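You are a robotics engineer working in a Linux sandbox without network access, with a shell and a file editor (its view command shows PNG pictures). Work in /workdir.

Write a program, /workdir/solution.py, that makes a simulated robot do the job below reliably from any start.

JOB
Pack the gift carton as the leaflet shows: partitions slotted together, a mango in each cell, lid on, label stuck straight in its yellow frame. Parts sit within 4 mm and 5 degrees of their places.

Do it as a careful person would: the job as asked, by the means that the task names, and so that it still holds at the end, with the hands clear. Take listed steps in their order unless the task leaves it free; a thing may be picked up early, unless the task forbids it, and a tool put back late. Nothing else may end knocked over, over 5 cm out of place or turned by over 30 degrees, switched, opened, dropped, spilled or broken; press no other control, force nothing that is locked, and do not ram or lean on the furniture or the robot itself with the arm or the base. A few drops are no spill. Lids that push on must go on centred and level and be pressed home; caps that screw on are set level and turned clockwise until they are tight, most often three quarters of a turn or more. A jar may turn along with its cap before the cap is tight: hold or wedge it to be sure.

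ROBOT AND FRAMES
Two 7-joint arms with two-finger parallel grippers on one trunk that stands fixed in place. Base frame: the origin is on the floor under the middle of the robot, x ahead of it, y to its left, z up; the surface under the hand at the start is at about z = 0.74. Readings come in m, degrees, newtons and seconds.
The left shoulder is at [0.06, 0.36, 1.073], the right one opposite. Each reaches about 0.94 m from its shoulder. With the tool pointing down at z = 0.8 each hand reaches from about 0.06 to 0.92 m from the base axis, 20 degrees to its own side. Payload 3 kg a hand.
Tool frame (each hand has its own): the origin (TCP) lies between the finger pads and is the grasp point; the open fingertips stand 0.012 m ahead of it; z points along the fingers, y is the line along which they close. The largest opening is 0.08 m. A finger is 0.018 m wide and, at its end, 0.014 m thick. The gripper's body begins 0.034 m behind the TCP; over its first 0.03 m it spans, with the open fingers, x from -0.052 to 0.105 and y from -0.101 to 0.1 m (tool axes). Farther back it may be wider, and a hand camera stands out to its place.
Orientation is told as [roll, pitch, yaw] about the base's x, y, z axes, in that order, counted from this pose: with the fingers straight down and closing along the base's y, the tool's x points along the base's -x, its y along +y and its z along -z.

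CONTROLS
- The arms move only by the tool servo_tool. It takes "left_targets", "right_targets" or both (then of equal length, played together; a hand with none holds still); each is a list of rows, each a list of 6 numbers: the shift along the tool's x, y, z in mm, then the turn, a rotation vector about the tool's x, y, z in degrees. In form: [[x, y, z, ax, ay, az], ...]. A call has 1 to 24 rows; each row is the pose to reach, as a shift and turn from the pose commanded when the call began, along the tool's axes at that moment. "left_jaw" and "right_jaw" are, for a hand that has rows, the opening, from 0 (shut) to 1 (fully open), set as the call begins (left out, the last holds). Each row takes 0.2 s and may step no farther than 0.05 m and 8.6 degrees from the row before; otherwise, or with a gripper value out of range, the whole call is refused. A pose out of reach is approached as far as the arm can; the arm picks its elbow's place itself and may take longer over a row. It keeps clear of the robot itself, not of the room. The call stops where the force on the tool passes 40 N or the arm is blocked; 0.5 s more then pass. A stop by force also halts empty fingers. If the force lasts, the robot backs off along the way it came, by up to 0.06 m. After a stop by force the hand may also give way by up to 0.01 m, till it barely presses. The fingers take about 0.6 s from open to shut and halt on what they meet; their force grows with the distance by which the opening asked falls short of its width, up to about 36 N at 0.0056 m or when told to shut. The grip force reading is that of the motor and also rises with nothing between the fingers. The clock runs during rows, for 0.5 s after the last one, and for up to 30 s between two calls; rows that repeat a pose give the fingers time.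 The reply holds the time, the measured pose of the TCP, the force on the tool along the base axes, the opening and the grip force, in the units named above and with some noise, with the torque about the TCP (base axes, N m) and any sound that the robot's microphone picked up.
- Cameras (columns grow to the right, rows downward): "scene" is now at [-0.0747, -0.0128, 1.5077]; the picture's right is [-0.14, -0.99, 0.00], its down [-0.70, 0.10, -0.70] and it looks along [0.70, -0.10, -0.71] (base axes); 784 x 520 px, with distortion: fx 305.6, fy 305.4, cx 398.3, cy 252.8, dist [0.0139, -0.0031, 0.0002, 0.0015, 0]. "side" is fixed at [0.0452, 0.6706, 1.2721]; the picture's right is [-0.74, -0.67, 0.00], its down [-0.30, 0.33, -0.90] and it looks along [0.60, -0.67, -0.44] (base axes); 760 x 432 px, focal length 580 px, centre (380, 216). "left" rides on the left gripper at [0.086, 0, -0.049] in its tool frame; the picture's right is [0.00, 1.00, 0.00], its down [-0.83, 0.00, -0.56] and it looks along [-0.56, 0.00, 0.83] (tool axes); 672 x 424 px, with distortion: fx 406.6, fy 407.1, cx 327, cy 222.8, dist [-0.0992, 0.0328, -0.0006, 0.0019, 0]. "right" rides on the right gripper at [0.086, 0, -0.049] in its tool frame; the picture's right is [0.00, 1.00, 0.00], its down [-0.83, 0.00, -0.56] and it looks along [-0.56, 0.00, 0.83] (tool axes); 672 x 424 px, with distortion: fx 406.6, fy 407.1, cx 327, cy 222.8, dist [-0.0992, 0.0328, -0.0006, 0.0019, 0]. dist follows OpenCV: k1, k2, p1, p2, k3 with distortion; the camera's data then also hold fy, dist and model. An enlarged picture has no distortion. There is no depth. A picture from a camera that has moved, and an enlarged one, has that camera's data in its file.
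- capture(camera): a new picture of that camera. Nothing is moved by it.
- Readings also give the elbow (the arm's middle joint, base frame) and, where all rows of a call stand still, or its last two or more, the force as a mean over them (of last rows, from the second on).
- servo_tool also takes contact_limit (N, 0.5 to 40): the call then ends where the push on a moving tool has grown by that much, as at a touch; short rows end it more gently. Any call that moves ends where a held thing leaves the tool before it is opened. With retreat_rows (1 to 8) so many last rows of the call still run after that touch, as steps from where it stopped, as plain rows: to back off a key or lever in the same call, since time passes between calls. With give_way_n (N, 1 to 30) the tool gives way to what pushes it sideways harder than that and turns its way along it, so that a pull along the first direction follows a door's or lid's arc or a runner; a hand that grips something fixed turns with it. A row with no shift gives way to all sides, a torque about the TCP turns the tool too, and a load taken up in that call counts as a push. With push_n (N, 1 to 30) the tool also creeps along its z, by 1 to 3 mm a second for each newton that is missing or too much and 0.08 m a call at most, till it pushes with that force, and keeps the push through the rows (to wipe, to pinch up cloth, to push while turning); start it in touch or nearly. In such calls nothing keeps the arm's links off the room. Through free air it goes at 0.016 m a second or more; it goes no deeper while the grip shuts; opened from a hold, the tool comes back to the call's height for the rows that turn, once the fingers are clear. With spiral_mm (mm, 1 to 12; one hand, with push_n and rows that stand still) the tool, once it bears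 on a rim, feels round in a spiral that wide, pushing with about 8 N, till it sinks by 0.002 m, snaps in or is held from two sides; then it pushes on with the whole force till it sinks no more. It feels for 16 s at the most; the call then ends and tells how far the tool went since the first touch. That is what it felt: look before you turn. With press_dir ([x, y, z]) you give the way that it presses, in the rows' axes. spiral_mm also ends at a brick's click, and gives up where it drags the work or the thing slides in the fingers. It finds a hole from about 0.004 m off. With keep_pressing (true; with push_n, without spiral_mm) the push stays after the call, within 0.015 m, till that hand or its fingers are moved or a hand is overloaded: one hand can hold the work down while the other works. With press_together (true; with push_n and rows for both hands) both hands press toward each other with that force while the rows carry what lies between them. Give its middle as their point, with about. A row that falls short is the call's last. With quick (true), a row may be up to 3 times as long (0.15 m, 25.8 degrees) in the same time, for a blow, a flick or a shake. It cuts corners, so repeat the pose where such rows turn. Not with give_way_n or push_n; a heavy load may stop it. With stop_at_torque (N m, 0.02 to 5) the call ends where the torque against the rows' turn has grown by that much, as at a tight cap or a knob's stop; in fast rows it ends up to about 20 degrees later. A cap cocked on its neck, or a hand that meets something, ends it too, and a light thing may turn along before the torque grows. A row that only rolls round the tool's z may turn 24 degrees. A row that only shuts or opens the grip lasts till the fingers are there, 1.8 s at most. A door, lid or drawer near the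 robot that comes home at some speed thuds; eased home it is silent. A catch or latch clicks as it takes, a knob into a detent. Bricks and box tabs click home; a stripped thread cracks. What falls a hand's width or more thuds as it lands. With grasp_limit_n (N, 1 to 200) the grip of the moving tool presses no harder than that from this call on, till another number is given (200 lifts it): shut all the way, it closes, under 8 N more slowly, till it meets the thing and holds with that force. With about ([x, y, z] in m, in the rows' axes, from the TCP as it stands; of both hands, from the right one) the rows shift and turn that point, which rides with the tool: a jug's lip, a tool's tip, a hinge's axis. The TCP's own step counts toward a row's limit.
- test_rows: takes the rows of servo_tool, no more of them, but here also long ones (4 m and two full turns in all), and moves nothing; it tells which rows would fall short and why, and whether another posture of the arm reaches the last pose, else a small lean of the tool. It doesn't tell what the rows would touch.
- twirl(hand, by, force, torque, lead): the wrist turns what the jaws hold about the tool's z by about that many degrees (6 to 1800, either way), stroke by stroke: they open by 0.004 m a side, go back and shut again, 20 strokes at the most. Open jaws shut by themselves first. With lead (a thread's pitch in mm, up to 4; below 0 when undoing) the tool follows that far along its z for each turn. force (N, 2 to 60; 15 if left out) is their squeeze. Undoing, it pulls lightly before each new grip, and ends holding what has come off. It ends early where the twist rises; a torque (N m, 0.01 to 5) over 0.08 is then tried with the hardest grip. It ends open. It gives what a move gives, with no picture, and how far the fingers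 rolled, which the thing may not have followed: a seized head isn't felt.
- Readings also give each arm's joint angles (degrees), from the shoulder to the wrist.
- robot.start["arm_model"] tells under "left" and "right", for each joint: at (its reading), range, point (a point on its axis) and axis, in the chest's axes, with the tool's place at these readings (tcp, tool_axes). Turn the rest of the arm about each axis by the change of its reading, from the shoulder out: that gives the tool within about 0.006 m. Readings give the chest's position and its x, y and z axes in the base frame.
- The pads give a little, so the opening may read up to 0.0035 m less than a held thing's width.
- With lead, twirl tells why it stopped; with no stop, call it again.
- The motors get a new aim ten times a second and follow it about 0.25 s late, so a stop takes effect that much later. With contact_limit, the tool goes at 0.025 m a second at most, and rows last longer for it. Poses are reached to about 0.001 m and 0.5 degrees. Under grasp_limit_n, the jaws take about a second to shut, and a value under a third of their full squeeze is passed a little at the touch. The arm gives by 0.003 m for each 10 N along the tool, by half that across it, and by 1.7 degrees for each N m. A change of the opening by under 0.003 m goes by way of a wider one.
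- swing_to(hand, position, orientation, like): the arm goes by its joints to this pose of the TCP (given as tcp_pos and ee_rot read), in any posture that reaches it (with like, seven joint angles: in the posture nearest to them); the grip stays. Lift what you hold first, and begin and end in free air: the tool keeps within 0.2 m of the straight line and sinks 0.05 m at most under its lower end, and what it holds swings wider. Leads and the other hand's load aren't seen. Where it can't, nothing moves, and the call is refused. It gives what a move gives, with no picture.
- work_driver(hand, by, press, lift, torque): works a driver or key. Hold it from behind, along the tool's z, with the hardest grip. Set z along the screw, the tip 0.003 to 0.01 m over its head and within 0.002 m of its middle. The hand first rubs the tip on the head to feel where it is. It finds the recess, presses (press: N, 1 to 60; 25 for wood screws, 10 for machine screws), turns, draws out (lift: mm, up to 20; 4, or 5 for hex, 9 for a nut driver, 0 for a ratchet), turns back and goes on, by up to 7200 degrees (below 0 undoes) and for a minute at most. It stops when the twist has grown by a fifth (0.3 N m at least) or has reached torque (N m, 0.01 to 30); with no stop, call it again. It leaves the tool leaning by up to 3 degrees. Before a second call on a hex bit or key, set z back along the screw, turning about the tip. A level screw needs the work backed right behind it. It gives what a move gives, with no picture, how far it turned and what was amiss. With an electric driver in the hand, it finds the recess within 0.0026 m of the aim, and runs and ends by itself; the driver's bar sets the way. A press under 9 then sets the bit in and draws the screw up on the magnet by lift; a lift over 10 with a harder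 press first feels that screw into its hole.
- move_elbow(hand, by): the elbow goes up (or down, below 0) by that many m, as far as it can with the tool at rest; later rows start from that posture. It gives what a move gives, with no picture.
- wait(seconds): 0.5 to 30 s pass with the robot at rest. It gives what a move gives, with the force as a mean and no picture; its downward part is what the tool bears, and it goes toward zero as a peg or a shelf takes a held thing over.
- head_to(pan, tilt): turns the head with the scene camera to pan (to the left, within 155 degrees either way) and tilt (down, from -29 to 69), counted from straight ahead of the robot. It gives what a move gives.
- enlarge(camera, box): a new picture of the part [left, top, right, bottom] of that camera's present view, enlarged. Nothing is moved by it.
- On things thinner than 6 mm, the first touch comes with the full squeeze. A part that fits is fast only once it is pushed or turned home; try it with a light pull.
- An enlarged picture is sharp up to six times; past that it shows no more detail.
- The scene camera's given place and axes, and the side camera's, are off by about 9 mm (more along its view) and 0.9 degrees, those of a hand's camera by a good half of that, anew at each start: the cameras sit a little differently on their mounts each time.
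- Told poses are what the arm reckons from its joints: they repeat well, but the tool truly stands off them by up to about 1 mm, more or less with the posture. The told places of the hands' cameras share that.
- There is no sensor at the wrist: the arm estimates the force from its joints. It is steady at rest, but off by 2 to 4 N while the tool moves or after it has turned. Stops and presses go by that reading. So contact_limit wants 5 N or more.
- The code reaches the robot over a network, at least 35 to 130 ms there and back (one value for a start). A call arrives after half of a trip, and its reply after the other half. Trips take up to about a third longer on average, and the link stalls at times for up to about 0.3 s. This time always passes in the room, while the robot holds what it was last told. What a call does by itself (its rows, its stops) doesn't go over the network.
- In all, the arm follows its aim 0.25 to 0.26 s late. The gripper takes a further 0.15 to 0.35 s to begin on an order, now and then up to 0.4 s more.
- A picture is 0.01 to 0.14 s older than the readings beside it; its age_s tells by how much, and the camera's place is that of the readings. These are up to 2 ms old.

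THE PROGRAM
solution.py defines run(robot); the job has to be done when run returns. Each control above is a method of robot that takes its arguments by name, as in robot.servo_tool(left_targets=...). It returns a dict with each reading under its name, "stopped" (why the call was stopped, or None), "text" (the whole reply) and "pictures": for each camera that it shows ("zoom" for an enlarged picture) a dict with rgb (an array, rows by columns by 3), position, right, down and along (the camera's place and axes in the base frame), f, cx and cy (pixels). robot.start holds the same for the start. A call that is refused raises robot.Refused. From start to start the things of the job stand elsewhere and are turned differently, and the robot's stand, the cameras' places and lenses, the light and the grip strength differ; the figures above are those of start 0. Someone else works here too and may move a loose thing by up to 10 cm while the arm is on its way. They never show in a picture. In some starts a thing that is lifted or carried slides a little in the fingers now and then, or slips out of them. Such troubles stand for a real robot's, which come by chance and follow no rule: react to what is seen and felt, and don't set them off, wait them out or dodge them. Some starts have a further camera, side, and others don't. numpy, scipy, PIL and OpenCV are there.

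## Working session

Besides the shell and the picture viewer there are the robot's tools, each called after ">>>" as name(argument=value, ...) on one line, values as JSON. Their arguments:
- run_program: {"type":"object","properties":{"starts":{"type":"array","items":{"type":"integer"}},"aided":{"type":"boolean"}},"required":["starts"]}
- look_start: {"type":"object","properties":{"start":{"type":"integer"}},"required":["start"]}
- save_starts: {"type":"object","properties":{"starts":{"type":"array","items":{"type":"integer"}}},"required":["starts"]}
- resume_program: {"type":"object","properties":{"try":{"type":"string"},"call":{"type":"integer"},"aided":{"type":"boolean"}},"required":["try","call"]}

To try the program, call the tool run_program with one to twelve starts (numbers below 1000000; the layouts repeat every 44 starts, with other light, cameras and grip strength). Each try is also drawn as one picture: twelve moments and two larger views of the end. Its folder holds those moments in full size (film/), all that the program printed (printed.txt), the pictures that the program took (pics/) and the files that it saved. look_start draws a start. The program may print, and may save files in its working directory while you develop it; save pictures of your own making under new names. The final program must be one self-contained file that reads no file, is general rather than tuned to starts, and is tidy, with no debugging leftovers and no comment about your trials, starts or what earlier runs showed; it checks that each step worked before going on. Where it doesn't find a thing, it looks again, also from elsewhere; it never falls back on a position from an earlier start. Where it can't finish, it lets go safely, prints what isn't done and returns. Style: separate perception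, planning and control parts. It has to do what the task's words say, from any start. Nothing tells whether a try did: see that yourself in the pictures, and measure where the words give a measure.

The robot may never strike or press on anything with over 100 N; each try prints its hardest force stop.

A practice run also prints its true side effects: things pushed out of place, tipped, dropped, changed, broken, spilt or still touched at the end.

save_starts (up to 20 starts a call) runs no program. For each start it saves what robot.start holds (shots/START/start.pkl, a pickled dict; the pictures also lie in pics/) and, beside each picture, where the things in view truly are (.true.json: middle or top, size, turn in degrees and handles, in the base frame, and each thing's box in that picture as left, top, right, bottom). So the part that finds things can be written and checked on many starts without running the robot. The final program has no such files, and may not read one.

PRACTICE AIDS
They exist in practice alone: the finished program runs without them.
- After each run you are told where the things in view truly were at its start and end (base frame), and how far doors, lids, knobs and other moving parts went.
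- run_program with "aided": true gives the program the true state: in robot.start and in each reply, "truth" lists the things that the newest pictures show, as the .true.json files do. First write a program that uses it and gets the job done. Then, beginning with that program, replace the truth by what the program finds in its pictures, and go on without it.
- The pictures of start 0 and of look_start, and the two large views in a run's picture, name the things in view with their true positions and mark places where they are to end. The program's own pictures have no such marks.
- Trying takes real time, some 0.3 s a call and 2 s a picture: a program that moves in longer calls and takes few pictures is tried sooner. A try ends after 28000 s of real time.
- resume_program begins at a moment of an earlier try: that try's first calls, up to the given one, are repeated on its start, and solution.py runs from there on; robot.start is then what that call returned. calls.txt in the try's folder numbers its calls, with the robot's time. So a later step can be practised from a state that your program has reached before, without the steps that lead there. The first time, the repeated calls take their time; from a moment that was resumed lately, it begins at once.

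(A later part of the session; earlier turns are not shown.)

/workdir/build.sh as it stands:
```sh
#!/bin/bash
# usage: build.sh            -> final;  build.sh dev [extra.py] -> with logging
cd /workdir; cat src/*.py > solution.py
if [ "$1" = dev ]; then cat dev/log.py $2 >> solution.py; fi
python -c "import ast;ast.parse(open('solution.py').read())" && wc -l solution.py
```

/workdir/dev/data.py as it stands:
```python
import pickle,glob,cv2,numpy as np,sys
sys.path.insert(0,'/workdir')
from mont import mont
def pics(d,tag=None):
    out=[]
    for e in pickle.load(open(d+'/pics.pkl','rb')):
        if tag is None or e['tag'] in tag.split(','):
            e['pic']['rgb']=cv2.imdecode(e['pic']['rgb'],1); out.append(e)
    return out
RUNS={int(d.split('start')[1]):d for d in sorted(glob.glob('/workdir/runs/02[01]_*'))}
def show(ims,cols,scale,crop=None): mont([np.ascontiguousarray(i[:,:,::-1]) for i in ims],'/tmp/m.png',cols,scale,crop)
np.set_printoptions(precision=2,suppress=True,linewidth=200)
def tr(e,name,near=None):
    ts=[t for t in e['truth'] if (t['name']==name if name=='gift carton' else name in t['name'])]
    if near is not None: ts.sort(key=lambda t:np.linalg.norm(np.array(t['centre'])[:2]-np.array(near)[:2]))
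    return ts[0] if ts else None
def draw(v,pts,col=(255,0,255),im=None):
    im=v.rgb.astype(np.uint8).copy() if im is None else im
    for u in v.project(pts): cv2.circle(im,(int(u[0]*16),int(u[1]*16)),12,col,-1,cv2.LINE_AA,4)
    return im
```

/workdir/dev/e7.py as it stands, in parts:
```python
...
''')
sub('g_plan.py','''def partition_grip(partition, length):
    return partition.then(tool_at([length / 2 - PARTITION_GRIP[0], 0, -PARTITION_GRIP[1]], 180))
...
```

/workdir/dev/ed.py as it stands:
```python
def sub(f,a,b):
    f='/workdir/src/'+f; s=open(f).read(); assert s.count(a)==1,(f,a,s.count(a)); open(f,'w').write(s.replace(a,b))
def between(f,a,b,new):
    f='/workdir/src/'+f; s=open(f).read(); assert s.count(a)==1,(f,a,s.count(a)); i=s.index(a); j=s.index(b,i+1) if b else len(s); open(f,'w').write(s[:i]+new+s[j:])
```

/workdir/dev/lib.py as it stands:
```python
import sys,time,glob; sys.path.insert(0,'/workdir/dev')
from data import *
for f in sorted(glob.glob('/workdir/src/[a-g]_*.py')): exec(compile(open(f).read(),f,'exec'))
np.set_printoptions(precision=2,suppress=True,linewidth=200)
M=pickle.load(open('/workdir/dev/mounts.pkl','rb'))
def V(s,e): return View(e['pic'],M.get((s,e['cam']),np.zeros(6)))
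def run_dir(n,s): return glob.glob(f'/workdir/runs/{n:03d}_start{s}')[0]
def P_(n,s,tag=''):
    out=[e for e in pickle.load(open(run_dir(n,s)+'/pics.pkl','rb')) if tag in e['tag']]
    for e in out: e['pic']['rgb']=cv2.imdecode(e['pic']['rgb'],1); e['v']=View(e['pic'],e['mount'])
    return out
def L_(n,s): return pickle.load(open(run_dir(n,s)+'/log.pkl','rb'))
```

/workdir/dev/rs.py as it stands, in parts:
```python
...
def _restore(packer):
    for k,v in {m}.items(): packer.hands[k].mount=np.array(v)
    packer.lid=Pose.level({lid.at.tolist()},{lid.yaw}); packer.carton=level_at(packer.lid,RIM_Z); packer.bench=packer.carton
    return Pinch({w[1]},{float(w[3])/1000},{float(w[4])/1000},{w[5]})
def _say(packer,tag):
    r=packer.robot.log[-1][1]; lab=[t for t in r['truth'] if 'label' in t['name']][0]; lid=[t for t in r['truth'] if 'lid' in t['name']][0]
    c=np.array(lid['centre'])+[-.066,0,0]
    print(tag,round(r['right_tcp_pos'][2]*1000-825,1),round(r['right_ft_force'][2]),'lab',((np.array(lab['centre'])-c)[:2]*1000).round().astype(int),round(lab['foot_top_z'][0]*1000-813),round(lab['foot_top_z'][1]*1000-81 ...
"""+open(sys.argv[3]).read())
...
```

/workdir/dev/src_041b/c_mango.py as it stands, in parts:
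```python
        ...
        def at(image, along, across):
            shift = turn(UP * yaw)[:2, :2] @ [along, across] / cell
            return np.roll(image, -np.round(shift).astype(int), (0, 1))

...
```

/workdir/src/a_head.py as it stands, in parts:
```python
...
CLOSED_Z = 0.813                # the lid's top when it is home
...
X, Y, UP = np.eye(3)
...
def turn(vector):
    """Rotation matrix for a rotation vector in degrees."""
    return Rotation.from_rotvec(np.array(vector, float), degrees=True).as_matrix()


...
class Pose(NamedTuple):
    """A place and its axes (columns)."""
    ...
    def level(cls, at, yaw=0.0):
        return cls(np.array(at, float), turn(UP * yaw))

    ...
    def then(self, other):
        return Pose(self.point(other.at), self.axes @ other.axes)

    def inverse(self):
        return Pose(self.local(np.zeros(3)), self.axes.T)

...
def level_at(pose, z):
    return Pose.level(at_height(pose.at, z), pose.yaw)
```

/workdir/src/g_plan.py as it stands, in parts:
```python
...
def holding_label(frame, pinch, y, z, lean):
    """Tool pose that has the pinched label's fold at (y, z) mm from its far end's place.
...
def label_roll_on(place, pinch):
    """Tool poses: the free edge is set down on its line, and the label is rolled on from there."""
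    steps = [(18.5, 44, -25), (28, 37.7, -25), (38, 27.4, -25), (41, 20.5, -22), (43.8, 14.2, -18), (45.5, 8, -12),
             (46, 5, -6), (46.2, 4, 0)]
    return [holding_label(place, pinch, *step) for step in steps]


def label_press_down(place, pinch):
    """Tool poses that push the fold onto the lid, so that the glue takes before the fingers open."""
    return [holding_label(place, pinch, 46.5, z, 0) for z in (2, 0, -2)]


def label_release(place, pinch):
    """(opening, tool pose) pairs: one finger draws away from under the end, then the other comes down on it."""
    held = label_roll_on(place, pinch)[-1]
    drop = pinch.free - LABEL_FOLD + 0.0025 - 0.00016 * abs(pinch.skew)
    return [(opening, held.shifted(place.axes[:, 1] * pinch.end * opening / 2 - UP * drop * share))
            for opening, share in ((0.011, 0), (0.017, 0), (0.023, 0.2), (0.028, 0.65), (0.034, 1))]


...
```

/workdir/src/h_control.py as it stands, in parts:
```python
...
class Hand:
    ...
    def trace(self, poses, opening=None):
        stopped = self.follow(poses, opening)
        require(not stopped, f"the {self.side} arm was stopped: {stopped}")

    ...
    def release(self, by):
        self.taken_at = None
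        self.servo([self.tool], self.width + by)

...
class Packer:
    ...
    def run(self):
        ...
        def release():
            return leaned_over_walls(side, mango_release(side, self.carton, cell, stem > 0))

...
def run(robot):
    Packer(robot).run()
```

```bash
cd /workdir/dev; cat > lt.py <<'E'
from lib import *
n=int(sys.argv[1])
for s in map(int,sys.argv[2].split(',')):
    L=L_(n,s); print(s); c0=None; last=None
    for i,(tag,r) in enumerate(L):
        if not any(k in tag for k in sys.argv[3].split(',')) or 'look' in tag or 't' not in r or 'truth' not in r or r['right_tcp_pos'][2]>.9: continue
        lab=[t for t in r['truth'] if 'label' in t['name']][0]; lid=[t for t in r['truth'] if 'lid' in t['name']][0]
        c=np.array(lid['centre'])+turn(UP*(lid['yaw']+90))@[-.066,0,.003]; c0=c if c0 is None else c0
        print(' ',i,tag[-9:],'tcp',((np.array(r['right_tcp_pos'])-c)*1000-[0,0,12]).round(1),round(r['right_gripper_width']*1000),np.round(r['right_ft_force']).astype(int),'lab',((np.array(lab['centre'])-c)[:2]*1000).round().astype(int),round(lab['foot_top_z'][0]*1000-813),round(lab['foot_top_z'][1]*1000-813),'t',lab['tilt'],round(lab['yaw']-lid['yaw']),'lid',((c-c0)*1000).round().astype(int),lid['tilt'])
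E
python lt.py 55 150,112,146 lay_label
```

```text
150
  87 settle/go tcp [-2.4 -8.6 58.2] 0 [ 1 -3  4] lab [  0 -22] 8 73 t 67 0 lid [0 0 0] 0
  88 settle/go tcp [-1.6 -9.  58.7] 0 [ 1 -3  5] lab [  1 -22] 9 73 t 66 0 lid [0 0 0] 0
  89 lay_label tcp [-2.  10.1 11.1] 0 [ 0 -1  4] lab [  1 -13] 1 26 t 3 0 lid [0 0 1] 0
  91 lay_label tcp [-1.7 10.2 12.4] 0 [2 0 4] lab [  1 -13] 0 27 t 7 0 lid [0 1 0] 0
  93 lay_label tcp [-2.5 12.2 12.3] 0 [ 2 -2  4] lab [  0 -11] 0 27 t 7 0 lid [-2  1  0] 0
  95 lay_label tcp [-1.7 11.9  9.5] 0 [ 1 -4 10] lab [  1 -11] 0 24 t 0 0 lid [-2  1  0] 0
  96 l/release tcp [-1.9 16.   9.4] 5 [2 0 4] lab [ 1 -5] 0 25 t 2 0 lid [-2 -3  0] 0
  97 lay_label tcp [-2.  21.2  9.5] 11 [ 1 -2  4] lab [ 1 -1] 0 29 t 17 0 lid [-2 -3  0] 0
  98 lay_label tcp [-1.8 23.6 12.5] 17 [ 0 -1  4] lab [1 1] 0 26 t 20 0 lid [-2 -3  0] 0
  99 lay_label tcp [-1.6 27.6 10.6] 23 [ 2 -1  4] lab [1 5] 0 14 t 12 0 lid [-2 -3  0] 0
  100 lay_label tcp [-1.9 29.8  6.5] 28 [2 1 2] lab [1 6] 0 1 t 0 0 lid [-2 -3  0] 0
  101 lay_label tcp [-1.7 32.4  3.6] 34 [ 4 -2  5] lab [1 6] 0 1 t 0 0 lid [-2 -3  0] 0
  102 _label/go tcp [-1.9 32.3 33.1] 34 [ 2 -1  3] lab [1 6] 0 1 t 0 0 lid [-2 -3  0] 0
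112
  124 settle/go tcp [-5.5 -8.7 58.7] 0 [ 6  8 -2] lab [ -1 -22] 7 72 t 67 -1 lid [0 0 0] 0
  125 settle/go tcp [-5.6 -8.6 58.6] 0 [ 6  8 -1] lab [ -1 -22] 8 72 t 66 -1 lid [0 0 0] 0
  126 lay_label tcp [-8.3 10.1 12.6] 0 [ 5  8 -2] lab [ -3 -13] 0 26 t 5 0 lid [ 2 -1  0] 0
  128 lay_label tcp [-8.5 10.7 11.3] 0 [ 2  6 -2] lab [ -4 -13] 1 26 t 3 -1 lid [5 1 1] 0
  130 lay_label tcp [-8.5 10.2 12.7] 0 [ 3  7 -2] lab [ -3 -13] 0 26 t 4 0 lid [7 4 0] 0
  132 lay_label tcp [-7.8 10.  11.4] 0 [3 6 0] lab [ -3 -13] 0 26 t 3 0 lid [8 6 1] 0
  134 lay_label tcp [-8.2  9.4 12.1] 0 [5 6 0] lab [ -3 -13] 0 26 t 5 1 lid [10  8  1] 0
  136 lay_label tcp [-8.2  9.6 10.3] 0 [1 4 7] lab [ -3 -14] 0 24 t 0 0 lid [10  9  0] 0
  137 l/release tcp [-8.3  9.7 10.3] 5 [ 5  6 -1] lab [ -3 -12] 0 24 t 0 0 lid [10  9  0] 0
  138 lay_label tcp [-8.  13.7  7.6] 11 [ 3  7 -4] lab [-3 -9] 0 22 t 0 0 lid [10  9  1] 0
  139 lay_label tcp [-7.9 15.7  7.2] 17 [ 4  6 -2] lab [-3 -6] 6 27 t 2 0 lid [10 10  5] 2
  140 lay_label tcp [-7.5 19.9 11.2] 23 [ 3  6 -2] lab [-4 -2] 0 1 t 0 0 lid [10 10  0] 0
  141 lay_label tcp [-8.3 21.5  7.4] 28 [ 3  4 -1] lab [-4 -2] 0 1 t 0 0 lid [10 10  0] 0
  142 lay_label tcp [-7.5 24.7  2.9] 34 [ 3  5 -2] lab [-4 -2] 0 1 t 0 0 lid [10 10  0] 0
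  143 _label/go tcp [-7.7 25.  33.2] 34 [ 4  7 -1] lab [-4 -2] 0 1 t 0 0 lid [10 10  0] 0
146
  85 settle/go tcp [-0.6 -9.8 57.4] 1 [-4  0  3] lab [  0 -23] 7 71 t 67 -1 lid [0 0 0] 0
  86 settle/go tcp [-0.4 -9.4 58.4] 1 [-4  1  1] lab [  0 -23] 8 73 t 67 -2 lid [0 0 0] 0
  87 lay_label tcp [-0.2  9.4 11.8] 0 [-3  0  1] lab [  0 -14] 0 26 t 4 0 lid [0 0 0] 0
  89 lay_label tcp [-0.1 10.2 11.6] 1 [-5  1  1] lab [  0 -13] 0 26 t 5 0 lid [0 1 0] 0
  91 lay_label tcp [-0.8  8.5 11.9] 1 [-3 -1  0] lab [  0 -14] 0 26 t 5 0 lid [2 4 0] 0
  93 lay_label tcp [-0.2 10.3 10.9] 1 [-2 -1  1] lab [  0 -13] 0 26 t 5 -1 lid [0 5 1] 0
  95 lay_label tcp [-0.1  9.3 11.9] 0 [-3  0  2] lab [  0 -13] 0 26 t 5 -1 lid [0 7 0] 0
  97 lay_label tcp [-0.6 10.  11.1] 1 [-3 -1  2] lab [  0 -13] 0 27 t 6 -1 lid [-1 10  1] 0
  99 lay_label tcp [ 0.2  9.4 12.2] 1 [-3  1  2] lab [  1 -14] 0 26 t 5 -2 lid [-2  3  0] 0
  101 lay_label tcp [-0.8 10.1  9.8] 1 [-8 -3  8] lab [  0 -13] 0 24 t 0 -1 lid [-1  3  0] 0
  102 l/release tcp [-0.8  5.8  9.7] 5 [-4 -1  0] lab [  1 -15] 0 24 t 1 0 lid [-1  7  0] 0
  103 lay_label tcp [-0.8  9.5  8.6] 11 [-3  2  2] lab [  1 -11] 0 23 t 0 0 lid [-1  8  0] 0
  104 lay_label tcp [ 0.4 12.9  6.7] 17 [-3 -1  0] lab [ 1 -8] 5 27 t 2 0 lid [-2  8  5] 2
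  105 lay_label tcp [ 0.5 16.3 10.5] 23 [-4  1  1] lab [ 1 -5] 0 13 t 0 0 lid [-2  8  0] 0
  106 lay_label tcp [-0.5 18.9  5.4] 28 [-3  1  2] lab [ 1 -3] 0 1 t 0 0 lid [-2  8  0] 0
  107 lay_label tcp [ 0.7 21.1  1.9] 34 [-3  0  2] lab [ 1 -3] 0 1 t 0 0 lid [-2  8  0] 0
  108 _label/go tcp [ 0.5 21.4 31.9] 34 [-2  0  0] lab [ 1 -3] 0 1 t 0 0 lid [-2  8  0] 0
```

```bash
cd /workdir/dev; python lt.py 55 117,118,147,151,152 lay_label | grep -B2 -A5 release | cut -c1-110; cat > r_rel.py <<'E'
def _main(packer):
    pinch=_restore(packer); hand=packer.hands['right']
    place=hand.tool.then(label_roll_on(Pose.level(np.zeros(3)),pinch)[-1].inverse()); place=level_at(place,CLOSED_Z)
    hand.trace([holding_label(place, pinch, 46.5, z, 0) for z in (2,0,-2)]); _say(packer,'press')
    hand.trace([holding_label(place, pinch, 46.5, z, 0) for z in (0,2)]); _say(packer,'unload')
    hand.release(0.004); _say(packer,'rel')
    for opening, pose in label_release(place, pinch):
        hand.trace([pose] * 2, opening); _say(packer,opening)
E
sed -i "s/,lab\['yaw'\])$/,lab['yaw'],'lid',(np.array(lid['centre'])*1000).round().astype(int))/" rs.py; python rs.py 55 150 r_rel.py
```

```text
  91 lay_label tcp [-4.3  9.3 13.3] 0 [ 0 -2  1] lab [ -1 -13] 0 27 t 6 0 lid [1 0 0] 0
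  93 lay_label tcp [-4.3  9.7 10.4] 0 [ 2 -4  7] lab [ -1 -13] 0 24 t 0 0 lid [0 1 0] 0
  94 l/release tcp [-4.5  9.7 10.6] 5 [-1 -3  1] lab [ -1 -12] 0 24 t 0 0 lid [0 1 0] 0
  95 lay_label tcp [-4.7 14.   9.4] 11 [ 1 -5  2] lab [-1 -8] 0 22 t 0 0 lid [1 1 0] 0
  96 lay_label tcp [-5.  17.5 13.2] 17 [-1 -2  3] lab [-1 -5] 0 17 t 0 0 lid [1 1 0] 0
  97 lay_label tcp [-5.2 20.8 11. ] 23 [ 2 -4  0] lab [-1 -2] 0 1 t 0 0 lid [1 1 0] 0
  98 lay_label tcp [-4.4 23.1  6.9] 28 [ 2 -2  0] lab [-1 -2] 0 1 t 0 0 lid [1 1 0] 0
  99 lay_label tcp [-5.4 26.   3.9] 34 [ 0 -3  1] lab [-1 -2] 0 1 t 0 0 lid [1 1 0] 0
--
  89 lay_label tcp [-1.4 13.5 12.5] 0 [-1 -3  0] lab [ -1 -10] 0 27 t 6 0 lid [ 2 -1  0] 0
  91 lay_label tcp [-0.8 12.4 10.1] 0 [-1 -4  4] lab [ -1 -11] 0 24 t 0 0 lid [ 2 -1  0] 0
  92 l/release tcp [-1.  11.4 10.3] 5 [-3 -2  0] lab [ -1 -11] 0 24 t 0 0 lid [2 0 0] 0
  93 lay_label tcp [-1.2 17.5  9.1] 11 [-1 -1 -1] lab [-1 -6] 0 21 t 0 0 lid [2 0 0] 0
  94 lay_label tcp [-0.5 19.4 13.2] 17 [ 0 -2 -1] lab [-1 -4] 0 24 t 20 0 lid [1 1 0] 0
  95 lay_label tcp [-0.6 22.3 10.8] 23 [-4 -1 -1] lab [-1 -1] 0 11 t 9 0 lid [1 1 0] 0
  96 lay_label tcp [ 0.1 24.8  5.6] 28 [-1 -2 -1] lab [-1  0] 0 1 t 0 0 lid [1 1 0] 0
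  97 lay_label tcp [-0.4 27.3  2.4] 34 [-2  0  0] lab [-1  0] 0 1 t 0 0 lid [1 1 0] 0
--
  87 lay_label tcp [-0.5 12.6 14.9] 0 [-2  0 -1] lab [  0 -10] 0 27 t 6 0 lid [-1 -1  0] 0
  89 lay_label tcp [-1.4 13.2 11.7] 0 [-4  0  8] lab [ -1 -10] 0 23 t 0 0 lid [ 0 -1  0] 0
  90 l/release tcp [-1.4 13.2 12. ] 5 [-2  1 -1] lab [-1 -9] 0 24 t 0 0 lid [ 0 -1  0] 0
  91 lay_label tcp [-1.1 16.7 10. ] 11 [-3 -1  0] lab [-1 -5] 0 22 t 0 -1 lid [0 0 0] 0
  92 lay_label tcp [-0.5 18.8 14.4] 17 [-3  2 -2] lab [-1 -3] 0 19 t 0 0 lid [-1  1  0] 0
  93 lay_label tcp [ 0.4 22.  12.5] 23 [-3  2 -1] lab [-1  2] 0 1 t 0 0 lid [-1  1  0] 0
  94 lay_label tcp [ 0.1 24.4  5.3] 28 [-2  2  0] lab [-1  2] 0 1 t 0 0 lid [-1  1  0] 0
  95 lay_label tcp [-0.3 27.3  1.6] 34 [-3  2  1] lab [-1  2] 0 1 t 0 0 lid [-1  1  0] 0
--
  89 lay_label tcp [-1.8 13.2 10.9] 0 [-1  1  1] lab [ -1 -11] 0 26 t 6 -2 lid [ 0 -2  0] 0
  91 lay_label tcp [-1.1 12.2  8.4] 0 [-3  0  9] lab [  0 -12] 0 24 t 0 -1 lid [0 0 0] 0
  92 l/release tcp [-1.3 12.2  8.3] 5 [-2  1  1] lab [  0 -11] 0 24 t 0 -1 lid [0 0 0] 0
  93 lay_label tcp [-1.6 16.3  6.1] 11 [-2  0  1] lab [ 0 -7] 0 22 t 0 -2 lid [0 0 0] 0
  94 lay_label tcp [-1.4 19.7 10.3] 17 [-2  1  1] lab [ 0 -4] 0 19 t 0 -2 lid [0 0 0] 0
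  95 lay_label tcp [-1.2 22.7  9.1] 23 [-2  1  1] lab [ 0 -1] 0 11 t 0 -1 lid [0 0 0] 0
  96 lay_label tcp [-1.  24.8  3.8] 28 [-1  0  1] lab [0 0] 0 1 t 0 -1 lid [0 0 0] 0
  97 lay_label tcp [-1.4 28.3  2.4] 34 [-1  1  0] lab [0 0] 0 1 t 0 -1 lid [0 0 0] 0
--
  91 lay_label tcp [-1.7 10.2 10.6] 0 [ 1  3 -4] lab [ -1 -12] 1 27 t 4 1 lid [2 2 1] 0
  93 lay_label tcp [-2.1 10.4  8.6] 0 [0 2 2] lab [ -1 -12] 0 24 t 1 1 lid [2 2 0] 0
  94 l/release tcp [-1.4  9.6  8.8] 5 [ 1  4 -4] lab [ -1 -12] 0 24 t 1 1 lid [1 3 0] 0
  95 lay_label tcp [-1.9 15.7  8.4] 11 [ 1  4 -5] lab [-1 -7] 0 24 t 6 1 lid [2 2 0] 0
  96 lay_label tcp [-1.6 16.2 12.2] 17 [ 2  4 -5] lab [-1 -5] 0 27 t 26 1 lid [1 4 0] 0
  97 lay_label tcp [-1.  19.8  9.9] 23 [ 2  2 -4] lab [-1 -2] 0 14 t 10 1 lid [1 4 0] 0
  98 lay_label tcp [-1.7 21.3  4.9] 28 [ 1  3 -2] lab [-1 -1] 0 1 t 1 1 lid [1 4 0] 0
  99 lay_label tcp [-1.1 25.6  2.4] 34 [ 1  3 -3] lab [-1 -1] 0 1 t 1 1 lid [1 4 0] 0
1972 solution.py
[(85, 'k_at_frame/look/view'), (90, 'label/lay_label/view'), (92, 'label/lay_label/view'), (94, 'label/lay_label/view')]
```

>>> resume_program(try="055_start150", call=94, aided=true)

```text
start 150: the program ran to its end; ended at 162 s after 8 calls; force stops 0; side effects: none; picture: runs/056_start150/film.png
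truly, at the start (base frame, m): two-slot partition middle [0.695, 0.155, 0.774], turned 0.0 degrees; one-slot partition middle [0.695, 0.19, 0.774], turned 0.0 degrees; one-slot partition middle [0.695, 0.225, 0.774], turned 0.0 degrees; gift mango middle [0.585, 0.295, 0.773], turned 2.0 degrees; gift mango middle [0.586, 0.394, 0.773], turned 175.0 degrees; gift mango middle [0.7, 0.302, 0.772], turned -4.0 degrees; gift mango middle [0.703, 0.385, 0.773], turned 1.0 degrees; gift mango middle [0.821, 0.304, 0.773], turned -178.0 degrees; gift mango middle [0.82, 0.385, 0.773], turned -4.0 degrees; carton lid middle [0.681, -0.311, 0.774], turned 91.0 degrees; class label middle [0.847, -0.31, 0.808], turned -90.0 degrees; gift carton middle [0.695, -0.01, 0.779], turned -90.0 degrees; gift carton board middle [0.695, -0.01, 0.774], turned -90.0 degrees; folded orange t-shirt middle [0.694, 0.607, 0.769], turned -89.0 degrees; folded orange t-shirt middle [0.688, 0.613, 0.75], turned -91.0 degrees; gift carton leaflet middle [0.985, -0.01, 0.873], turned -90.0 degrees
truly, at the end (base frame, m): two-slot partition middle [0.695, 0.155, 0.774], turned 0.0 degrees; one-slot partition middle [0.695, 0.19, 0.774], turned 0.0 degrees; one-slot partition middle [0.695, 0.225, 0.774], turned 0.0 degrees; gift mango middle [0.585, 0.295, 0.773], turned 2.0 degrees; gift mango middle [0.586, 0.394, 0.773], turned 175.0 degrees; gift mango middle [0.7, 0.302, 0.772], turned -4.0 degrees; gift mango middle [0.703, 0.385, 0.773], turned 1.0 degrees; gift mango middle [0.821, 0.304, 0.773], turned -178.0 degrees; gift mango middle [0.82, 0.385, 0.773], turned -4.0 degrees; carton lid middle [0.693, -0.008, 0.81], turned -90.0 degrees; class label middle [0.627, -0.008,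 0.813], turned -91.0 degrees; gift carton middle [0.694, -0.01, 0.779], turned -90.0 degrees; gift carton board middle [0.695, -0.01, 0.774], turned -90.0 degrees; gift carton leaflet middle [0.985, -0.01, 0.873], turned -90.0 degrees; folded orange t-shirt middle [0.694, 0.607, 0.769], turned -89.0 degrees; folded orange t-shirt middle [0.688, 0.613, 0.75], turned -91.0 degrees
press 9.3 14 lab [  0 -11] 0 24 t 0 -90.0 lid [693 -11 810]
unload 9.1 8 lab [  0 -12] 0 24 t 0 -90.0 lid [693 -10 810]
rel 9.3 4 lab [  0 -11] 0 25 t 3 -90.0 lid [693  -8 810]
0.011 10.9 3 lab [ 0 -7] 0 30 t 21 -91.0 lid [693  -8 810]
0.017 12.0 3 lab [ 0 -5] 0 27 t 21 -91.0 lid [693  -8 810]
0.023 10.9 3 lab [ 0 -1] 0 16 t 10 -91.0 lid [693  -8 810]
0.028 6.4 4 lab [0 0] 0 1 t 1 -91.0 lid [693  -8 810]
0.034 3.4 5 lab [0 0] 0 1 t 1 -91.0 lid [693  -8 810]
```

```bash
cd /workdir/dev; python - <<'E'
from ed import *
sub('g_plan.py','''    """Tool poses that push the fold onto the lid, so that the glue takes before the fingers open."""
    return [holding_label(place, pinch, 46.5, z, 0) for z in (2, 0, -2)]''','''    """Tool poses that push the fold onto the lid, so that the glue takes, and ease off again."""
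    return [holding_label(place, pinch, 46.4, z, 0) for z in (2, 0, -1.5, -1.5, -1.5, 1, 3)]''')
E
cat > x_all.py <<'E'
def _watch(packer):
    global locate_landed_label, locate_held_label
    L, H = locate_landed_label, locate_held_label
    def locate_landed_label(*a):
        m = L(*a); print(m and (*(m.at[:2]*1000).round(1).tolist(), round(m.yaw, 1)), end=' '); return m
    def locate_held_label(*a):
        p = H(*a); print('pinch', a[2].end, a[2].skew, p and np.round([p.free*1000, p.aside*1000, p.skew], 1)); return p
def _main(packer):
    _watch(packer); packer.run()
E
cd ..; ./build.sh dev dev/x_all.py
```

```text
1964 solution.py
```

>>> run_program(starts=[153,154,155,156,157,158,159,160,161,162], aided=true)

```text
start 153: the program ran to its end; ended at 648 s after 408 calls; force stops 0; side effects: none; picture: runs/057_start153/film.png
truly, at the start (base frame, m): two-slot partition middle [0.695, 0.105, 0.774], turned 0.0 degrees; one-slot partition middle [0.695, 0.14, 0.774], turned 0.0 degrees; one-slot partition middle [0.695, 0.175, 0.774], turned 0.0 degrees; gift mango middle [0.585, 0.245, 0.773], turned 2.0 degrees; gift mango middle [0.586, 0.344, 0.773], turned 175.0 degrees; gift mango middle [0.7, 0.252, 0.772], turned -4.0 degrees; gift mango middle [0.703, 0.335, 0.773], turned 1.0 degrees; gift mango middle [0.821, 0.254, 0.773], turned -178.0 degrees; gift mango middle [0.82, 0.335, 0.773], turned -4.0 degrees; carton lid middle [0.567, -0.373, 0.774], turned -131.0 degrees; class label middle [0.847, -0.36, 0.808], turned -90.0 degrees; gift carton middle [0.695, -0.06, 0.779], turned -90.0 degrees; gift carton board middle [0.695, -0.06, 0.774], turned -90.0 degrees; gift carton leaflet middle [0.985, -0.06,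 0.873], turned -90.0 degrees; folded orange t-shirt middle [0.694, 0.557, 0.769], turned -89.0 degrees; folded orange t-shirt middle [0.688, 0.563, 0.75], turned -91.0 degrees
truly, at the end (base frame, m): two-slot partition middle [0.694, -0.06, 0.778], turned 0.0 degrees; one-slot partition middle [0.736, -0.06, 0.778], turned -90.0 degrees; one-slot partition middle [0.653, -0.06, 0.778], turned -90.0 degrees; gift mango middle [0.777, -0.126, 0.777], turned -95.0 degrees; gift mango middle [0.781, -0.005, 0.777], turned -92.0 degrees; gift mango middle [0.695, -0.118, 0.776], turned -90.0 degrees; gift mango middle [0.694, -0.005, 0.777], turned -91.0 degrees; gift mango middle [0.615, -0.01, 0.777], turned -106.0 degrees; gift mango middle [0.611, -0.118, 0.777], turned -91.0 degrees; carton lid middle [0.695, -0.058, 0.81], turned -90.0 degrees; class label middle [0.627, -0.06, 0.813], turned -92.0 degrees; folded orange t-shirt middle [0.694, 0.557, 0.769], turned -89.0 degrees; folded orange t-shirt middle [0.688, 0.563, 0.75], turned -91.0 degrees
pinch 1 9 [55.5 -0.1  9.5]
(-1.2, -0.8, -1.0) (-1.2, -0.8, -0.5) The label is 3.0 mm and 1.4 degrees off its place.
The carton is packed.

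start 154: the program ran to its end; ended at 627 s after 439 calls; force stops 0; side effects: none; picture: runs/057_start154/film.png
truly, at the start (base frame, m): two-slot partition middle [0.695, 0.155, 0.774], turned 0.0 degrees; one-slot partition middle [0.695, 0.19, 0.774], turned 0.0 degrees; one-slot partition middle [0.695, 0.225, 0.774], turned 0.0 degrees; gift mango middle [0.585, 0.295, 0.773], turned 2.0 degrees; gift mango middle [0.586, 0.394, 0.773], turned 175.0 degrees; gift mango middle [0.7, 0.302, 0.772], turned -4.0 degrees; gift mango middle [0.703, 0.385, 0.773], turned 1.0 degrees; gift mango middle [0.821, 0.304, 0.773], turned -178.0 degrees; gift mango middle [0.82, 0.385, 0.773], turned -4.0 degrees; carton lid middle [0.59, -0.33, 0.774], turned 135.0 degrees; class label middle [0.847, -0.31, 0.808], turned -90.0 degrees; gift carton middle [0.695, -0.01, 0.779], turned -90.0 degrees; gift carton board middle [0.695, -0.01, 0.774], turned -90.0 degrees; folded orange t-shirt middle [0.694, 0.607, 0.769], turned -89.0 degrees; folded orange t-shirt middle [0.688, 0.613, 0.75], turned -91.0 degrees
truly, at the end (base frame, m): two-slot partition middle [0.696, -0.012, 0.778], turned 0.0 degrees; one-slot partition middle [0.737, -0.012, 0.778], turned -90.0 degrees; one-slot partition middle [0.654, -0.012, 0.778], turned -90.0 degrees; gift mango middle [0.779, -0.068, 0.777], turned -88.0 degrees; gift mango middle [0.779, 0.046, 0.777], turned -91.0 degrees; gift mango middle [0.695, 0.047, 0.776], turned -90.0 degrees; gift mango middle [0.695, -0.071, 0.777], turned -92.0 degrees; gift mango middle [0.613, 0.046, 0.777], turned -91.0 degrees; gift mango middle [0.612, -0.071, 0.777], turned -92.0 degrees; carton lid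 middle [0.697, -0.01, 0.81], turned -90.0 degrees; class label middle [0.634, -0.009, 0.813], turned -80.0 degrees; folded orange t-shirt middle [0.694, 0.607, 0.769], turned -89.0 degrees; folded orange t-shirt middle [0.688, 0.613, 0.75], turned -91.0 degrees
pinch 1 12 [56.1 -1.9 12.4]
(-3.1, -0.7, 1.0) (-1.5, -1.0, -0.5) (-0.6, 0.1, 1.0) The label is 2.5 mm and 9.6 degrees off its place.
the label: it is not straight in its frame
The label is 2.5 mm and 9.5 degrees off its place.
the label: it is not straight in its frame
The label is 2.5 mm and 9.6 degrees off its place.
the label: it is not straight in its frame
The label is 2.4 mm and 9.5 degrees off its place.
the label: it is not straight in its frame
Not done: the label

start 155: the program ran to its end; ended at 967 s after 604 calls; force stops 0; side effects: none; picture: runs/057_start155/film.png
truly, at the start (base frame, m): two-slot partition middle [0.695, 0.055, 0.774], turned 0.0 degrees; one-slot partition middle [0.695, 0.09, 0.774], turned 0.0 degrees; one-slot partition middle [0.695, 0.125, 0.774], turned 0.0 degrees; gift mango middle [0.585, 0.195, 0.773], turned 2.0 degrees; gift mango middle [0.586, 0.294, 0.773], turned 175.0 degrees; gift mango middle [0.483, -0.029, 0.765], turned -69.0 degrees; gift mango middle [0.703, 0.285, 0.773], turned 1.0 degrees; gift mango middle [0.821, 0.204, 0.773], turned -178.0 degrees; gift mango middle [0.82, 0.285, 0.773], turned -4.0 degrees; carton lid middle [0.611, -0.441, 0.774], turned 130.0 degrees; class label middle [0.847, -0.41, 0.808], turned -90.0 degrees; gift carton middle [0.695, -0.11, 0.779], turned -90.0 degrees; gift carton board middle [0.695, -0.11, 0.774], turned -90.0 degrees; folded orange t-shirt middle [0.694, 0.507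, 0.769], turned -89.0 degrees; folded orange t-shirt middle [0.688, 0.513, 0.75], turned -91.0 degrees
truly, at the end (base frame, m): two-slot partition middle [0.692, -0.112, 0.778], turned 2.0 degrees; one-slot partition middle [0.733, -0.111, 0.778], turned -88.0 degrees; one-slot partition middle [0.651, -0.114, 0.778], turned -88.0 degrees; gift mango middle [0.777, -0.172, 0.777], turned -89.0 degrees; gift mango middle [0.772, -0.055, 0.777], turned -88.0 degrees; gift mango middle [0.607, -0.056, 0.776], turned -86.0 degrees; gift mango middle [0.692, -0.172, 0.777], turned -87.0 degrees; gift mango middle [0.611, -0.173, 0.777], turned 92.0 degrees; gift mango middle [0.69, -0.056, 0.777], turned -90.0 degrees; carton lid middle [0.693, -0.112, 0.81], turned -88.0 degrees; class label middle [0.626, -0.112, 0.813], turned -91.0 degrees; folded orange t-shirt middle [0.694, 0.507, 0.769], turned -89.0 degrees; folded orange t-shirt middle [0.688, 0.513, 0.75], turned -91.0 degrees
the far cross partition: it slipped out of the fingers
the far cross partition: it does not go down
a mango in each cell: it slipped out of the fingers
pinch 1 5 [50.8 -1.7  3.8]
(0.3, -2.3, -0.0) (-1.1, -2.3, 2.0) (0.1, -0.6, -1.0) The label is 1.7 mm and 2.7 degrees off its place.
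The carton is packed.

start 156: the program ran to its end; ended at 573 s after 378 calls; force stops 0; side effects: none; picture: runs/057_start156/film.png
truly, at the start (base frame, m): two-slot partition middle [0.695, 0.205, 0.774], turned 0.0 degrees; one-slot partition middle [0.695, 0.24, 0.774], turned 0.0 degrees; one-slot partition middle [0.695, 0.275, 0.774], turned 0.0 degrees; gift mango middle [0.585, 0.345, 0.773], turned 2.0 degrees; gift mango middle [0.586, 0.444, 0.773], turned 175.0 degrees; gift mango middle [0.7, 0.352, 0.772], turned -4.0 degrees; gift mango middle [0.703, 0.435, 0.773], turned 1.0 degrees; gift mango middle [0.821, 0.355, 0.773], turned -178.0 degrees; gift mango middle [0.82, 0.436, 0.773], turned -4.0 degrees; carton lid middle [0.603, -0.346, 0.773], turned -87.0 degrees; class label middle [0.847, -0.26, 0.808], turned -90.0 degrees; gift carton middle [0.695, 0.04, 0.779], turned -90.0 degrees; gift carton board middle [0.695, 0.04, 0.774], turned -90.0 degrees
truly, at the end (base frame, m): two-slot partition middle [0.695, 0.046, 0.778], turned 0.0 degrees; one-slot partition middle [0.736, 0.045, 0.778], turned -90.0 degrees; one-slot partition middle [0.654, 0.046, 0.778], turned -90.0 degrees; gift mango middle [0.783, -0.009, 0.777], turned -92.0 degrees; gift mango middle [0.778, 0.106, 0.777], turned 90.0 degrees; gift mango middle [0.694, -0.012, 0.776], turned -90.0 degrees; gift mango middle [0.695, 0.101, 0.777], turned -92.0 degrees; gift mango middle [0.615, 0.105, 0.777], turned -91.0 degrees; gift mango middle [0.611, -0.012, 0.777], turned -91.0 degrees; carton lid middle [0.695, 0.047, 0.81], turned -90.0 degrees; class label middle [0.629, 0.047, 0.813], turned -89.0 degrees; folded orange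 t-shirt middle [0.693, 0.658, 0.769], turned -89.0 degrees; folded orange t-shirt middle [0.687, 0.663, 0.75], turned -91.0 degrees
pinch 1 18 [58.9  2.4 18.9]
(1.9, -0.4, -1.0) (1.6, -0.6, -0.5) (1.6, -0.6, -0.5) The label is 0.5 mm and 1.3 degrees off its place.
The carton is packed.

start 157: the program ran to its end; ended at 517 s after 341 calls; force stops 0; side effects: none; picture: runs/057_start157/film.png
truly, at the start (base frame, m): two-slot partition middle [0.645, 0.055, 0.774], turned 0.0 degrees; one-slot partition middle [0.645, 0.09, 0.774], turned 0.0 degrees; one-slot partition middle [0.645, 0.125, 0.774], turned 0.0 degrees; gift mango middle [0.535, 0.195, 0.773], turned 2.0 degrees; gift mango middle [0.536, 0.294, 0.773], turned 175.0 degrees; gift mango middle [0.65, 0.202, 0.772], turned -4.0 degrees; gift mango middle [0.653, 0.285, 0.773], turned 1.0 degrees; gift mango middle [0.771, 0.205, 0.773], turned -178.0 degrees; gift mango middle [0.77, 0.286, 0.773], turned -4.0 degrees; carton lid middle [0.58, -0.505, 0.774], turned -17.0 degrees; class label middle [0.797, -0.41, 0.808], turned -90.0 degrees; gift carton middle [0.645, -0.11, 0.779], turned -90.0 degrees; gift carton board middle [0.645, -0.11, 0.774], turned -90.0 degrees; folded orange t-shirt middle [0.643, 0.508, 0.769], turned -89.0 degrees; folded orange t-shirt middle [0.637, 0.513, 0.75], turned -91.0 degrees; gift carton leaflet middle [0.935, -0.11, 0.873], turned -90.0 degrees
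truly, at the end (base frame, m): two-slot partition middle [0.645, -0.109, 0.778], turned 0.0 degrees; one-slot partition middle [0.686, -0.109, 0.778], turned -90.0 degrees; one-slot partition middle [0.603, -0.109, 0.778], turned -90.0 degrees; gift mango middle [0.728, -0.169, 0.777], turned -90.0 degrees; gift mango middle [0.644, -0.168, 0.777], turned -89.0 degrees; gift mango middle [0.644, -0.05, 0.776], turned -90.0 degrees; gift mango middle [0.727, -0.053, 0.777], turned -92.0 degrees; gift mango middle [0.561, -0.052, 0.777], turned -91.0 degrees; gift mango middle [0.561, -0.169, 0.777], turned -92.0 degrees; carton lid middle [0.644, -0.108, 0.81], turned -90.0 degrees; class label middle [0.577, -0.107, 0.813], turned -87.0 degrees; folded orange t-shirt middle [0.643, 0.508, 0.769], turned -89.0 degrees; folded orange t-shirt middle [0.637, 0.513, 0.75], turned -91.0 degrees
pinch 1 0 [54.8  0.3  0.5]
(-0.4, -2.2, -2.0) (-0.4, -2.4, -1.5) (-0.5, 0.2, 2.0) The label is 0.8 mm and 2.8 degrees off its place.
The carton is packed.

start 158: the program ran to its end; ended at 657 s after 405 calls; force stops 0; side effects: none; picture: runs/057_start158/film.png
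truly, at the start (base frame, m): two-slot partition middle [0.695, 0.105, 0.774], turned 0.0 degrees; one-slot partition middle [0.695, 0.14, 0.774], turned 0.0 degrees; one-slot partition middle [0.695, 0.175, 0.774], turned 0.0 degrees; gift mango middle [0.585, 0.245, 0.773], turned 2.0 degrees; gift mango middle [0.586, 0.344, 0.773], turned 175.0 degrees; gift mango middle [0.7, 0.252, 0.772], turned -4.0 degrees; gift mango middle [0.703, 0.335, 0.773], turned 1.0 degrees; gift mango middle [0.821, 0.254, 0.773], turned -178.0 degrees; gift mango middle [0.82, 0.335, 0.773], turned -4.0 degrees; carton lid middle [0.568, -0.407, 0.774], turned -128.0 degrees; class label middle [0.847, -0.36, 0.808], turned -90.0 degrees; gift carton middle [0.695, -0.06, 0.779], turned -90.0 degrees; gift carton board middle [0.695, -0.06, 0.774], turned -90.0 degrees; folded orange t-shirt middle [0.694, 0.557, 0.769], turned -89.0 degrees; folded orange t-shirt middle [0.688, 0.563, 0.75], turned -91.0 degrees
truly, at the end (base frame, m): two-slot partition middle [0.695, -0.057, 0.778], turned 0.0 degrees; one-slot partition middle [0.737, -0.057, 0.778], turned -90.0 degrees; one-slot partition middle [0.654, -0.057, 0.778], turned -90.0 degrees; gift mango middle [0.779, -0.114, 0.777], turned -89.0 degrees; gift mango middle [0.784, 0.008, 0.777], turned -93.0 degrees; gift mango middle [0.695, -0.114, 0.776], turned -90.0 degrees; gift mango middle [0.695, 0.0, 0.777], turned -91.0 degrees; gift mango middle [0.613, 0.001, 0.777], turned -90.0 degrees; gift mango middle [0.612, -0.115, 0.777], turned -91.0 degrees; carton lid middle [0.695, -0.055, 0.81], turned -90.0 degrees; class label middle [0.629, -0.054, 0.813], turned -90.0 degrees; folded orange t-shirt middle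 [0.694, 0.557, 0.769], turned -89.0 degrees; folded orange t-shirt middle [0.688, 0.563, 0.75], turned -91.0 degrees
pinch 1 9 [56.2  0.6 10.7]
(0.3, -1.3, -0.5) (0.5, -1.3, -0.5) The label is 1.3 mm and 0.3 degrees off its place.
The carton is packed.

start 159: the program ran to its end; ended at 527 s after 356 calls; force stops 0; side effects: none; picture: runs/057_start159/film.png
truly, at the start (base frame, m): two-slot partition middle [0.645, 0.105, 0.774], turned 0.0 degrees; one-slot partition middle [0.645, 0.14, 0.774], turned 0.0 degrees; one-slot partition middle [0.645, 0.175, 0.774], turned 0.0 degrees; gift mango middle [0.535, 0.245, 0.773], turned 2.0 degrees; gift mango middle [0.536, 0.344, 0.773], turned 175.0 degrees; gift mango middle [0.65, 0.252, 0.772], turned -4.0 degrees; gift mango middle [0.653, 0.335, 0.773], turned 1.0 degrees; gift mango middle [0.771, 0.254, 0.773], turned -178.0 degrees; gift mango middle [0.77, 0.335, 0.773], turned -4.0 degrees; carton lid middle [0.6, -0.426, 0.774], turned 63.0 degrees; class label middle [0.797, -0.36, 0.808], turned -90.0 degrees; gift carton middle [0.645, -0.06, 0.779], turned -90.0 degrees; gift carton board middle [0.645, -0.06, 0.774], turned -90.0 degrees; folded orange t-shirt middle [0.644, 0.557, 0.769], turned -89.0 degrees; gift carton leaflet middle [0.935, -0.06, 0.873], turned -90.0 degrees; folded orange t-shirt middle [0.638, 0.563, 0.75], turned -91.0 degrees
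truly, at the end (base frame, m): two-slot partition middle [0.645, -0.058, 0.778], turned 0.0 degrees; one-slot partition middle [0.686, -0.058, 0.778], turned -90.0 degrees; one-slot partition middle [0.604, -0.059, 0.778], turned -90.0 degrees; gift mango middle [0.727, -0.116, 0.777], turned -89.0 degrees; gift mango middle [0.728, 0.001, 0.777], turned -92.0 degrees; gift mango middle [0.645, 0.0, 0.776], turned -90.0 degrees; gift mango middle [0.646, -0.115, 0.777], turned -93.0 degrees; gift mango middle [0.563, 0.0, 0.777], turned -92.0 degrees; gift mango middle [0.562, -0.117, 0.777], turned -92.0 degrees; carton lid middle [0.646, -0.057, 0.81], turned -90.0 degrees; class label middle [0.58, -0.058, 0.813], turned -91.0 degrees; folded orange t-shirt middle [0.644, 0.557, 0.769], turned -89.0 degrees; folded orange t-shirt middle [0.638, 0.563, 0.75], turned -91.0 degrees
pinch 1 0 [55.6  0.8 -0.5]
(-0.5, 1.2, -0.0) (-1.1, 1.3, 1.0) (-0.4, 1.2, -1.0) The label is 1.6 mm and 1.2 degrees off its place.
The carton is packed.

start 160: the program ran to its end; ended at 517 s after 339 calls; force stops 0; side effects: none; picture: runs/057_start160/film.png
truly, at the start (base frame, m): two-slot partition middle [0.645, 0.055, 0.774], turned 0.0 degrees; one-slot partition middle [0.645, 0.09, 0.774], turned 0.0 degrees; one-slot partition middle [0.645, 0.125, 0.774], turned 0.0 degrees; gift mango middle [0.535, 0.195, 0.773], turned 2.0 degrees; gift mango middle [0.536, 0.294, 0.773], turned 175.0 degrees; gift mango middle [0.65, 0.202, 0.772], turned -4.0 degrees; gift mango middle [0.653, 0.285, 0.773], turned 1.0 degrees; gift mango middle [0.771, 0.204, 0.773], turned -178.0 degrees; gift mango middle [0.77, 0.285, 0.773], turned -4.0 degrees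; carton lid middle [0.574, -0.428, 0.774], turned 61.0 degrees; class label middle [0.797, -0.41, 0.808], turned -90.0 degrees; gift carton middle [0.645, -0.11, 0.779], turned -90.0 degrees; gift carton board middle [0.645, -0.11, 0.774], turned -90.0 degrees; folded orange t-shirt middle [0.644, 0.507, 0.769], turned -89.0 degrees
truly, at the end (base frame, m): two-slot partition middle [0.644, -0.109, 0.778], turned 0.0 degrees; one-slot partition middle [0.686, -0.109, 0.778], turned -90.0 degrees; one-slot partition middle [0.603, -0.109, 0.778], turned -90.0 degrees; gift mango middle [0.728, -0.168, 0.777], turned -90.0 degrees; gift mango middle [0.645, -0.166, 0.777], turned -89.0 degrees; gift mango middle [0.644, -0.052, 0.776], turned -89.0 degrees; gift mango middle [0.728, -0.05, 0.777], turned -92.0 degrees; gift mango middle [0.771, 0.204, 0.773], turned -178.0 degrees; gift mango middle [0.562, -0.167, 0.777], turned -92.0 degrees; carton lid middle [0.574, -0.428, 0.774], turned 61.0 degrees; class label middle [0.797, -0.41, 0.808], turned -90.0 degrees; folded orange t-shirt middle [0.644, 0.507, 0.769], turned -89.0 degrees; folded orange t-shirt middle [0.638, 0.513, 0.75], turned -91.0 degrees
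a mango in each cell: the fingers met something on their way down
a mango in each cell: the mango is not where it was
a mango in each cell: the fingers met something on their way down
a mango in each cell: the mango is not where it was
a mango in each cell: the fingers met something on their way down
a mango in each cell: the mango is not where it was
a mango in each cell: the fingers met something on their way down
a mango in each cell: the mango is not where it was
a mango in each cell: the fingers met something on their way down
a mango in each cell: the fingers met something on their way down
a mango in each cell: the mango is not where it was
a mango in each cell: the fingers met something on their way down
Not done: a mango in each cell, centring the mangoes, the lid, the label

start 161: the program ran to its end; ended at 524 s after 345 calls; force stops 0; side effects: none; picture: runs/057_start161/film.png
truly, at the start (base frame, m): two-slot partition middle [0.695, 0.205, 0.774], turned 0.0 degrees; one-slot partition middle [0.695, 0.24, 0.774], turned 0.0 degrees; one-slot partition middle [0.695, 0.275, 0.774], turned 0.0 degrees; gift mango middle [0.585, 0.345, 0.773], turned 2.0 degrees; gift mango middle [0.586, 0.444, 0.773], turned 175.0 degrees; gift mango middle [0.7, 0.352, 0.772], turned -4.0 degrees; gift mango middle [0.703, 0.435, 0.773], turned 1.0 degrees; gift mango middle [0.821, 0.355, 0.773], turned -178.0 degrees; gift mango middle [0.82, 0.436, 0.773], turned -4.0 degrees; carton lid middle [0.635, -0.283, 0.774], turned 89.0 degrees; class label middle [0.847, -0.26, 0.808], turned -90.0 degrees; gift carton middle [0.695, 0.04, 0.779], turned -90.0 degrees; gift carton board middle [0.695, 0.04, 0.774], turned -90.0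 degrees
truly, at the end (base frame, m): two-slot partition middle [0.694, 0.04, 0.778], turned 0.0 degrees; one-slot partition middle [0.736, 0.04, 0.778], turned -90.0 degrees; one-slot partition middle [0.652, 0.04, 0.778], turned -90.0 degrees; gift mango middle [0.779, -0.013, 0.777], turned -90.0 degrees; gift mango middle [0.778, 0.098, 0.777], turned 90.0 degrees; gift mango middle [0.693, -0.017, 0.776], turned -90.0 degrees; gift mango middle [0.694, 0.097, 0.777], turned -92.0 degrees; gift mango middle [0.612, 0.099, 0.777], turned -92.0 degrees; gift mango middle [0.611, -0.018, 0.777], turned -92.0 degrees; carton lid middle [0.694, 0.041, 0.81], turned -90.0 degrees; class label middle [0.629, 0.042, 0.813], turned -91.0 degrees; folded orange t-shirt middle [0.693, 0.658, 0.769], turned -89.0 degrees; folded orange t-shirt middle [0.687, 0.663, 0.75], turned -91.0 degrees
pinch 1 18 [57.3  0.9 18.8]
(0.2, -0.6, 1.0) The label is 0.9 mm and 1.1 degrees off its place.
The carton is packed.

start 162: the program ran to its end; ended at 597 s after 387 calls; force stops 0; side effects: none; picture: runs/057_start162/film.png
truly, at the start (base frame, m): two-slot partition middle [0.695, 0.055, 0.774], turned 0.0 degrees; one-slot partition middle [0.695, 0.09, 0.774], turned 0.0 degrees; one-slot partition middle [0.695, 0.125, 0.774], turned 0.0 degrees; gift mango middle [0.585, 0.195, 0.773], turned 2.0 degrees; gift mango middle [0.586, 0.294, 0.773], turned 175.0 degrees; gift mango middle [0.7, 0.202, 0.772], turned -4.0 degrees; gift mango middle [0.703, 0.285, 0.773], turned 1.0 degrees; gift mango middle [0.821, 0.204, 0.773], turned -178.0 degrees; gift mango middle [0.82, 0.285, 0.773], turned -4.0 degrees; carton lid middle [0.637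, -0.456, 0.774], turned 10.0 degrees; class label middle [0.847, -0.41, 0.808], turned -90.0 degrees; gift carton middle [0.695, -0.11, 0.779], turned -90.0 degrees; gift carton board middle [0.695, -0.11, 0.774], turned -90.0 degrees; folded orange t-shirt middle [0.694, 0.507, 0.769], turned -89.0 degrees; folded orange t-shirt middle [0.688, 0.513, 0.75], turned -91.0 degrees; gift carton leaflet middle [0.988, -0.171, 0.873], turned -91.0 degrees
truly, at the end (base frame, m): two-slot partition middle [0.696, -0.113, 0.778], turned 0.0 degrees; one-slot partition middle [0.737, -0.112, 0.778], turned 90.0 degrees; one-slot partition middle [0.654, -0.113, 0.778], turned -90.0 degrees; gift mango middle [0.779, -0.171, 0.777], turned -90.0 degrees; gift mango middle [0.778, -0.056, 0.777], turned -89.0 degrees; gift mango middle [0.696, -0.171, 0.776], turned -90.0 degrees; gift mango middle [0.696, -0.055, 0.777], turned -91.0 degrees; gift mango middle [0.612, -0.059, 0.777], turned -91.0 degrees; gift mango middle [0.612, -0.173, 0.777], turned -92.0 degrees; carton lid middle [0.695, -0.111, 0.81], turned -90.0 degrees; class label middle [0.628, -0.112, 0.813], turned -90.0 degrees; folded orange t-shirt middle [0.694, 0.507, 0.769], turned -89.0 degrees; folded orange t-shirt middle [0.688, 0.513, 0.75], turned -91.0 degrees
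pinch 1 6 [54.2  0.3  7.2]
(-0.2, -2.0, -0.0) (-0.3, -0.9, 0.5) The label is 0.6 mm and 0.2 degrees off its place.
The carton is packed.
```

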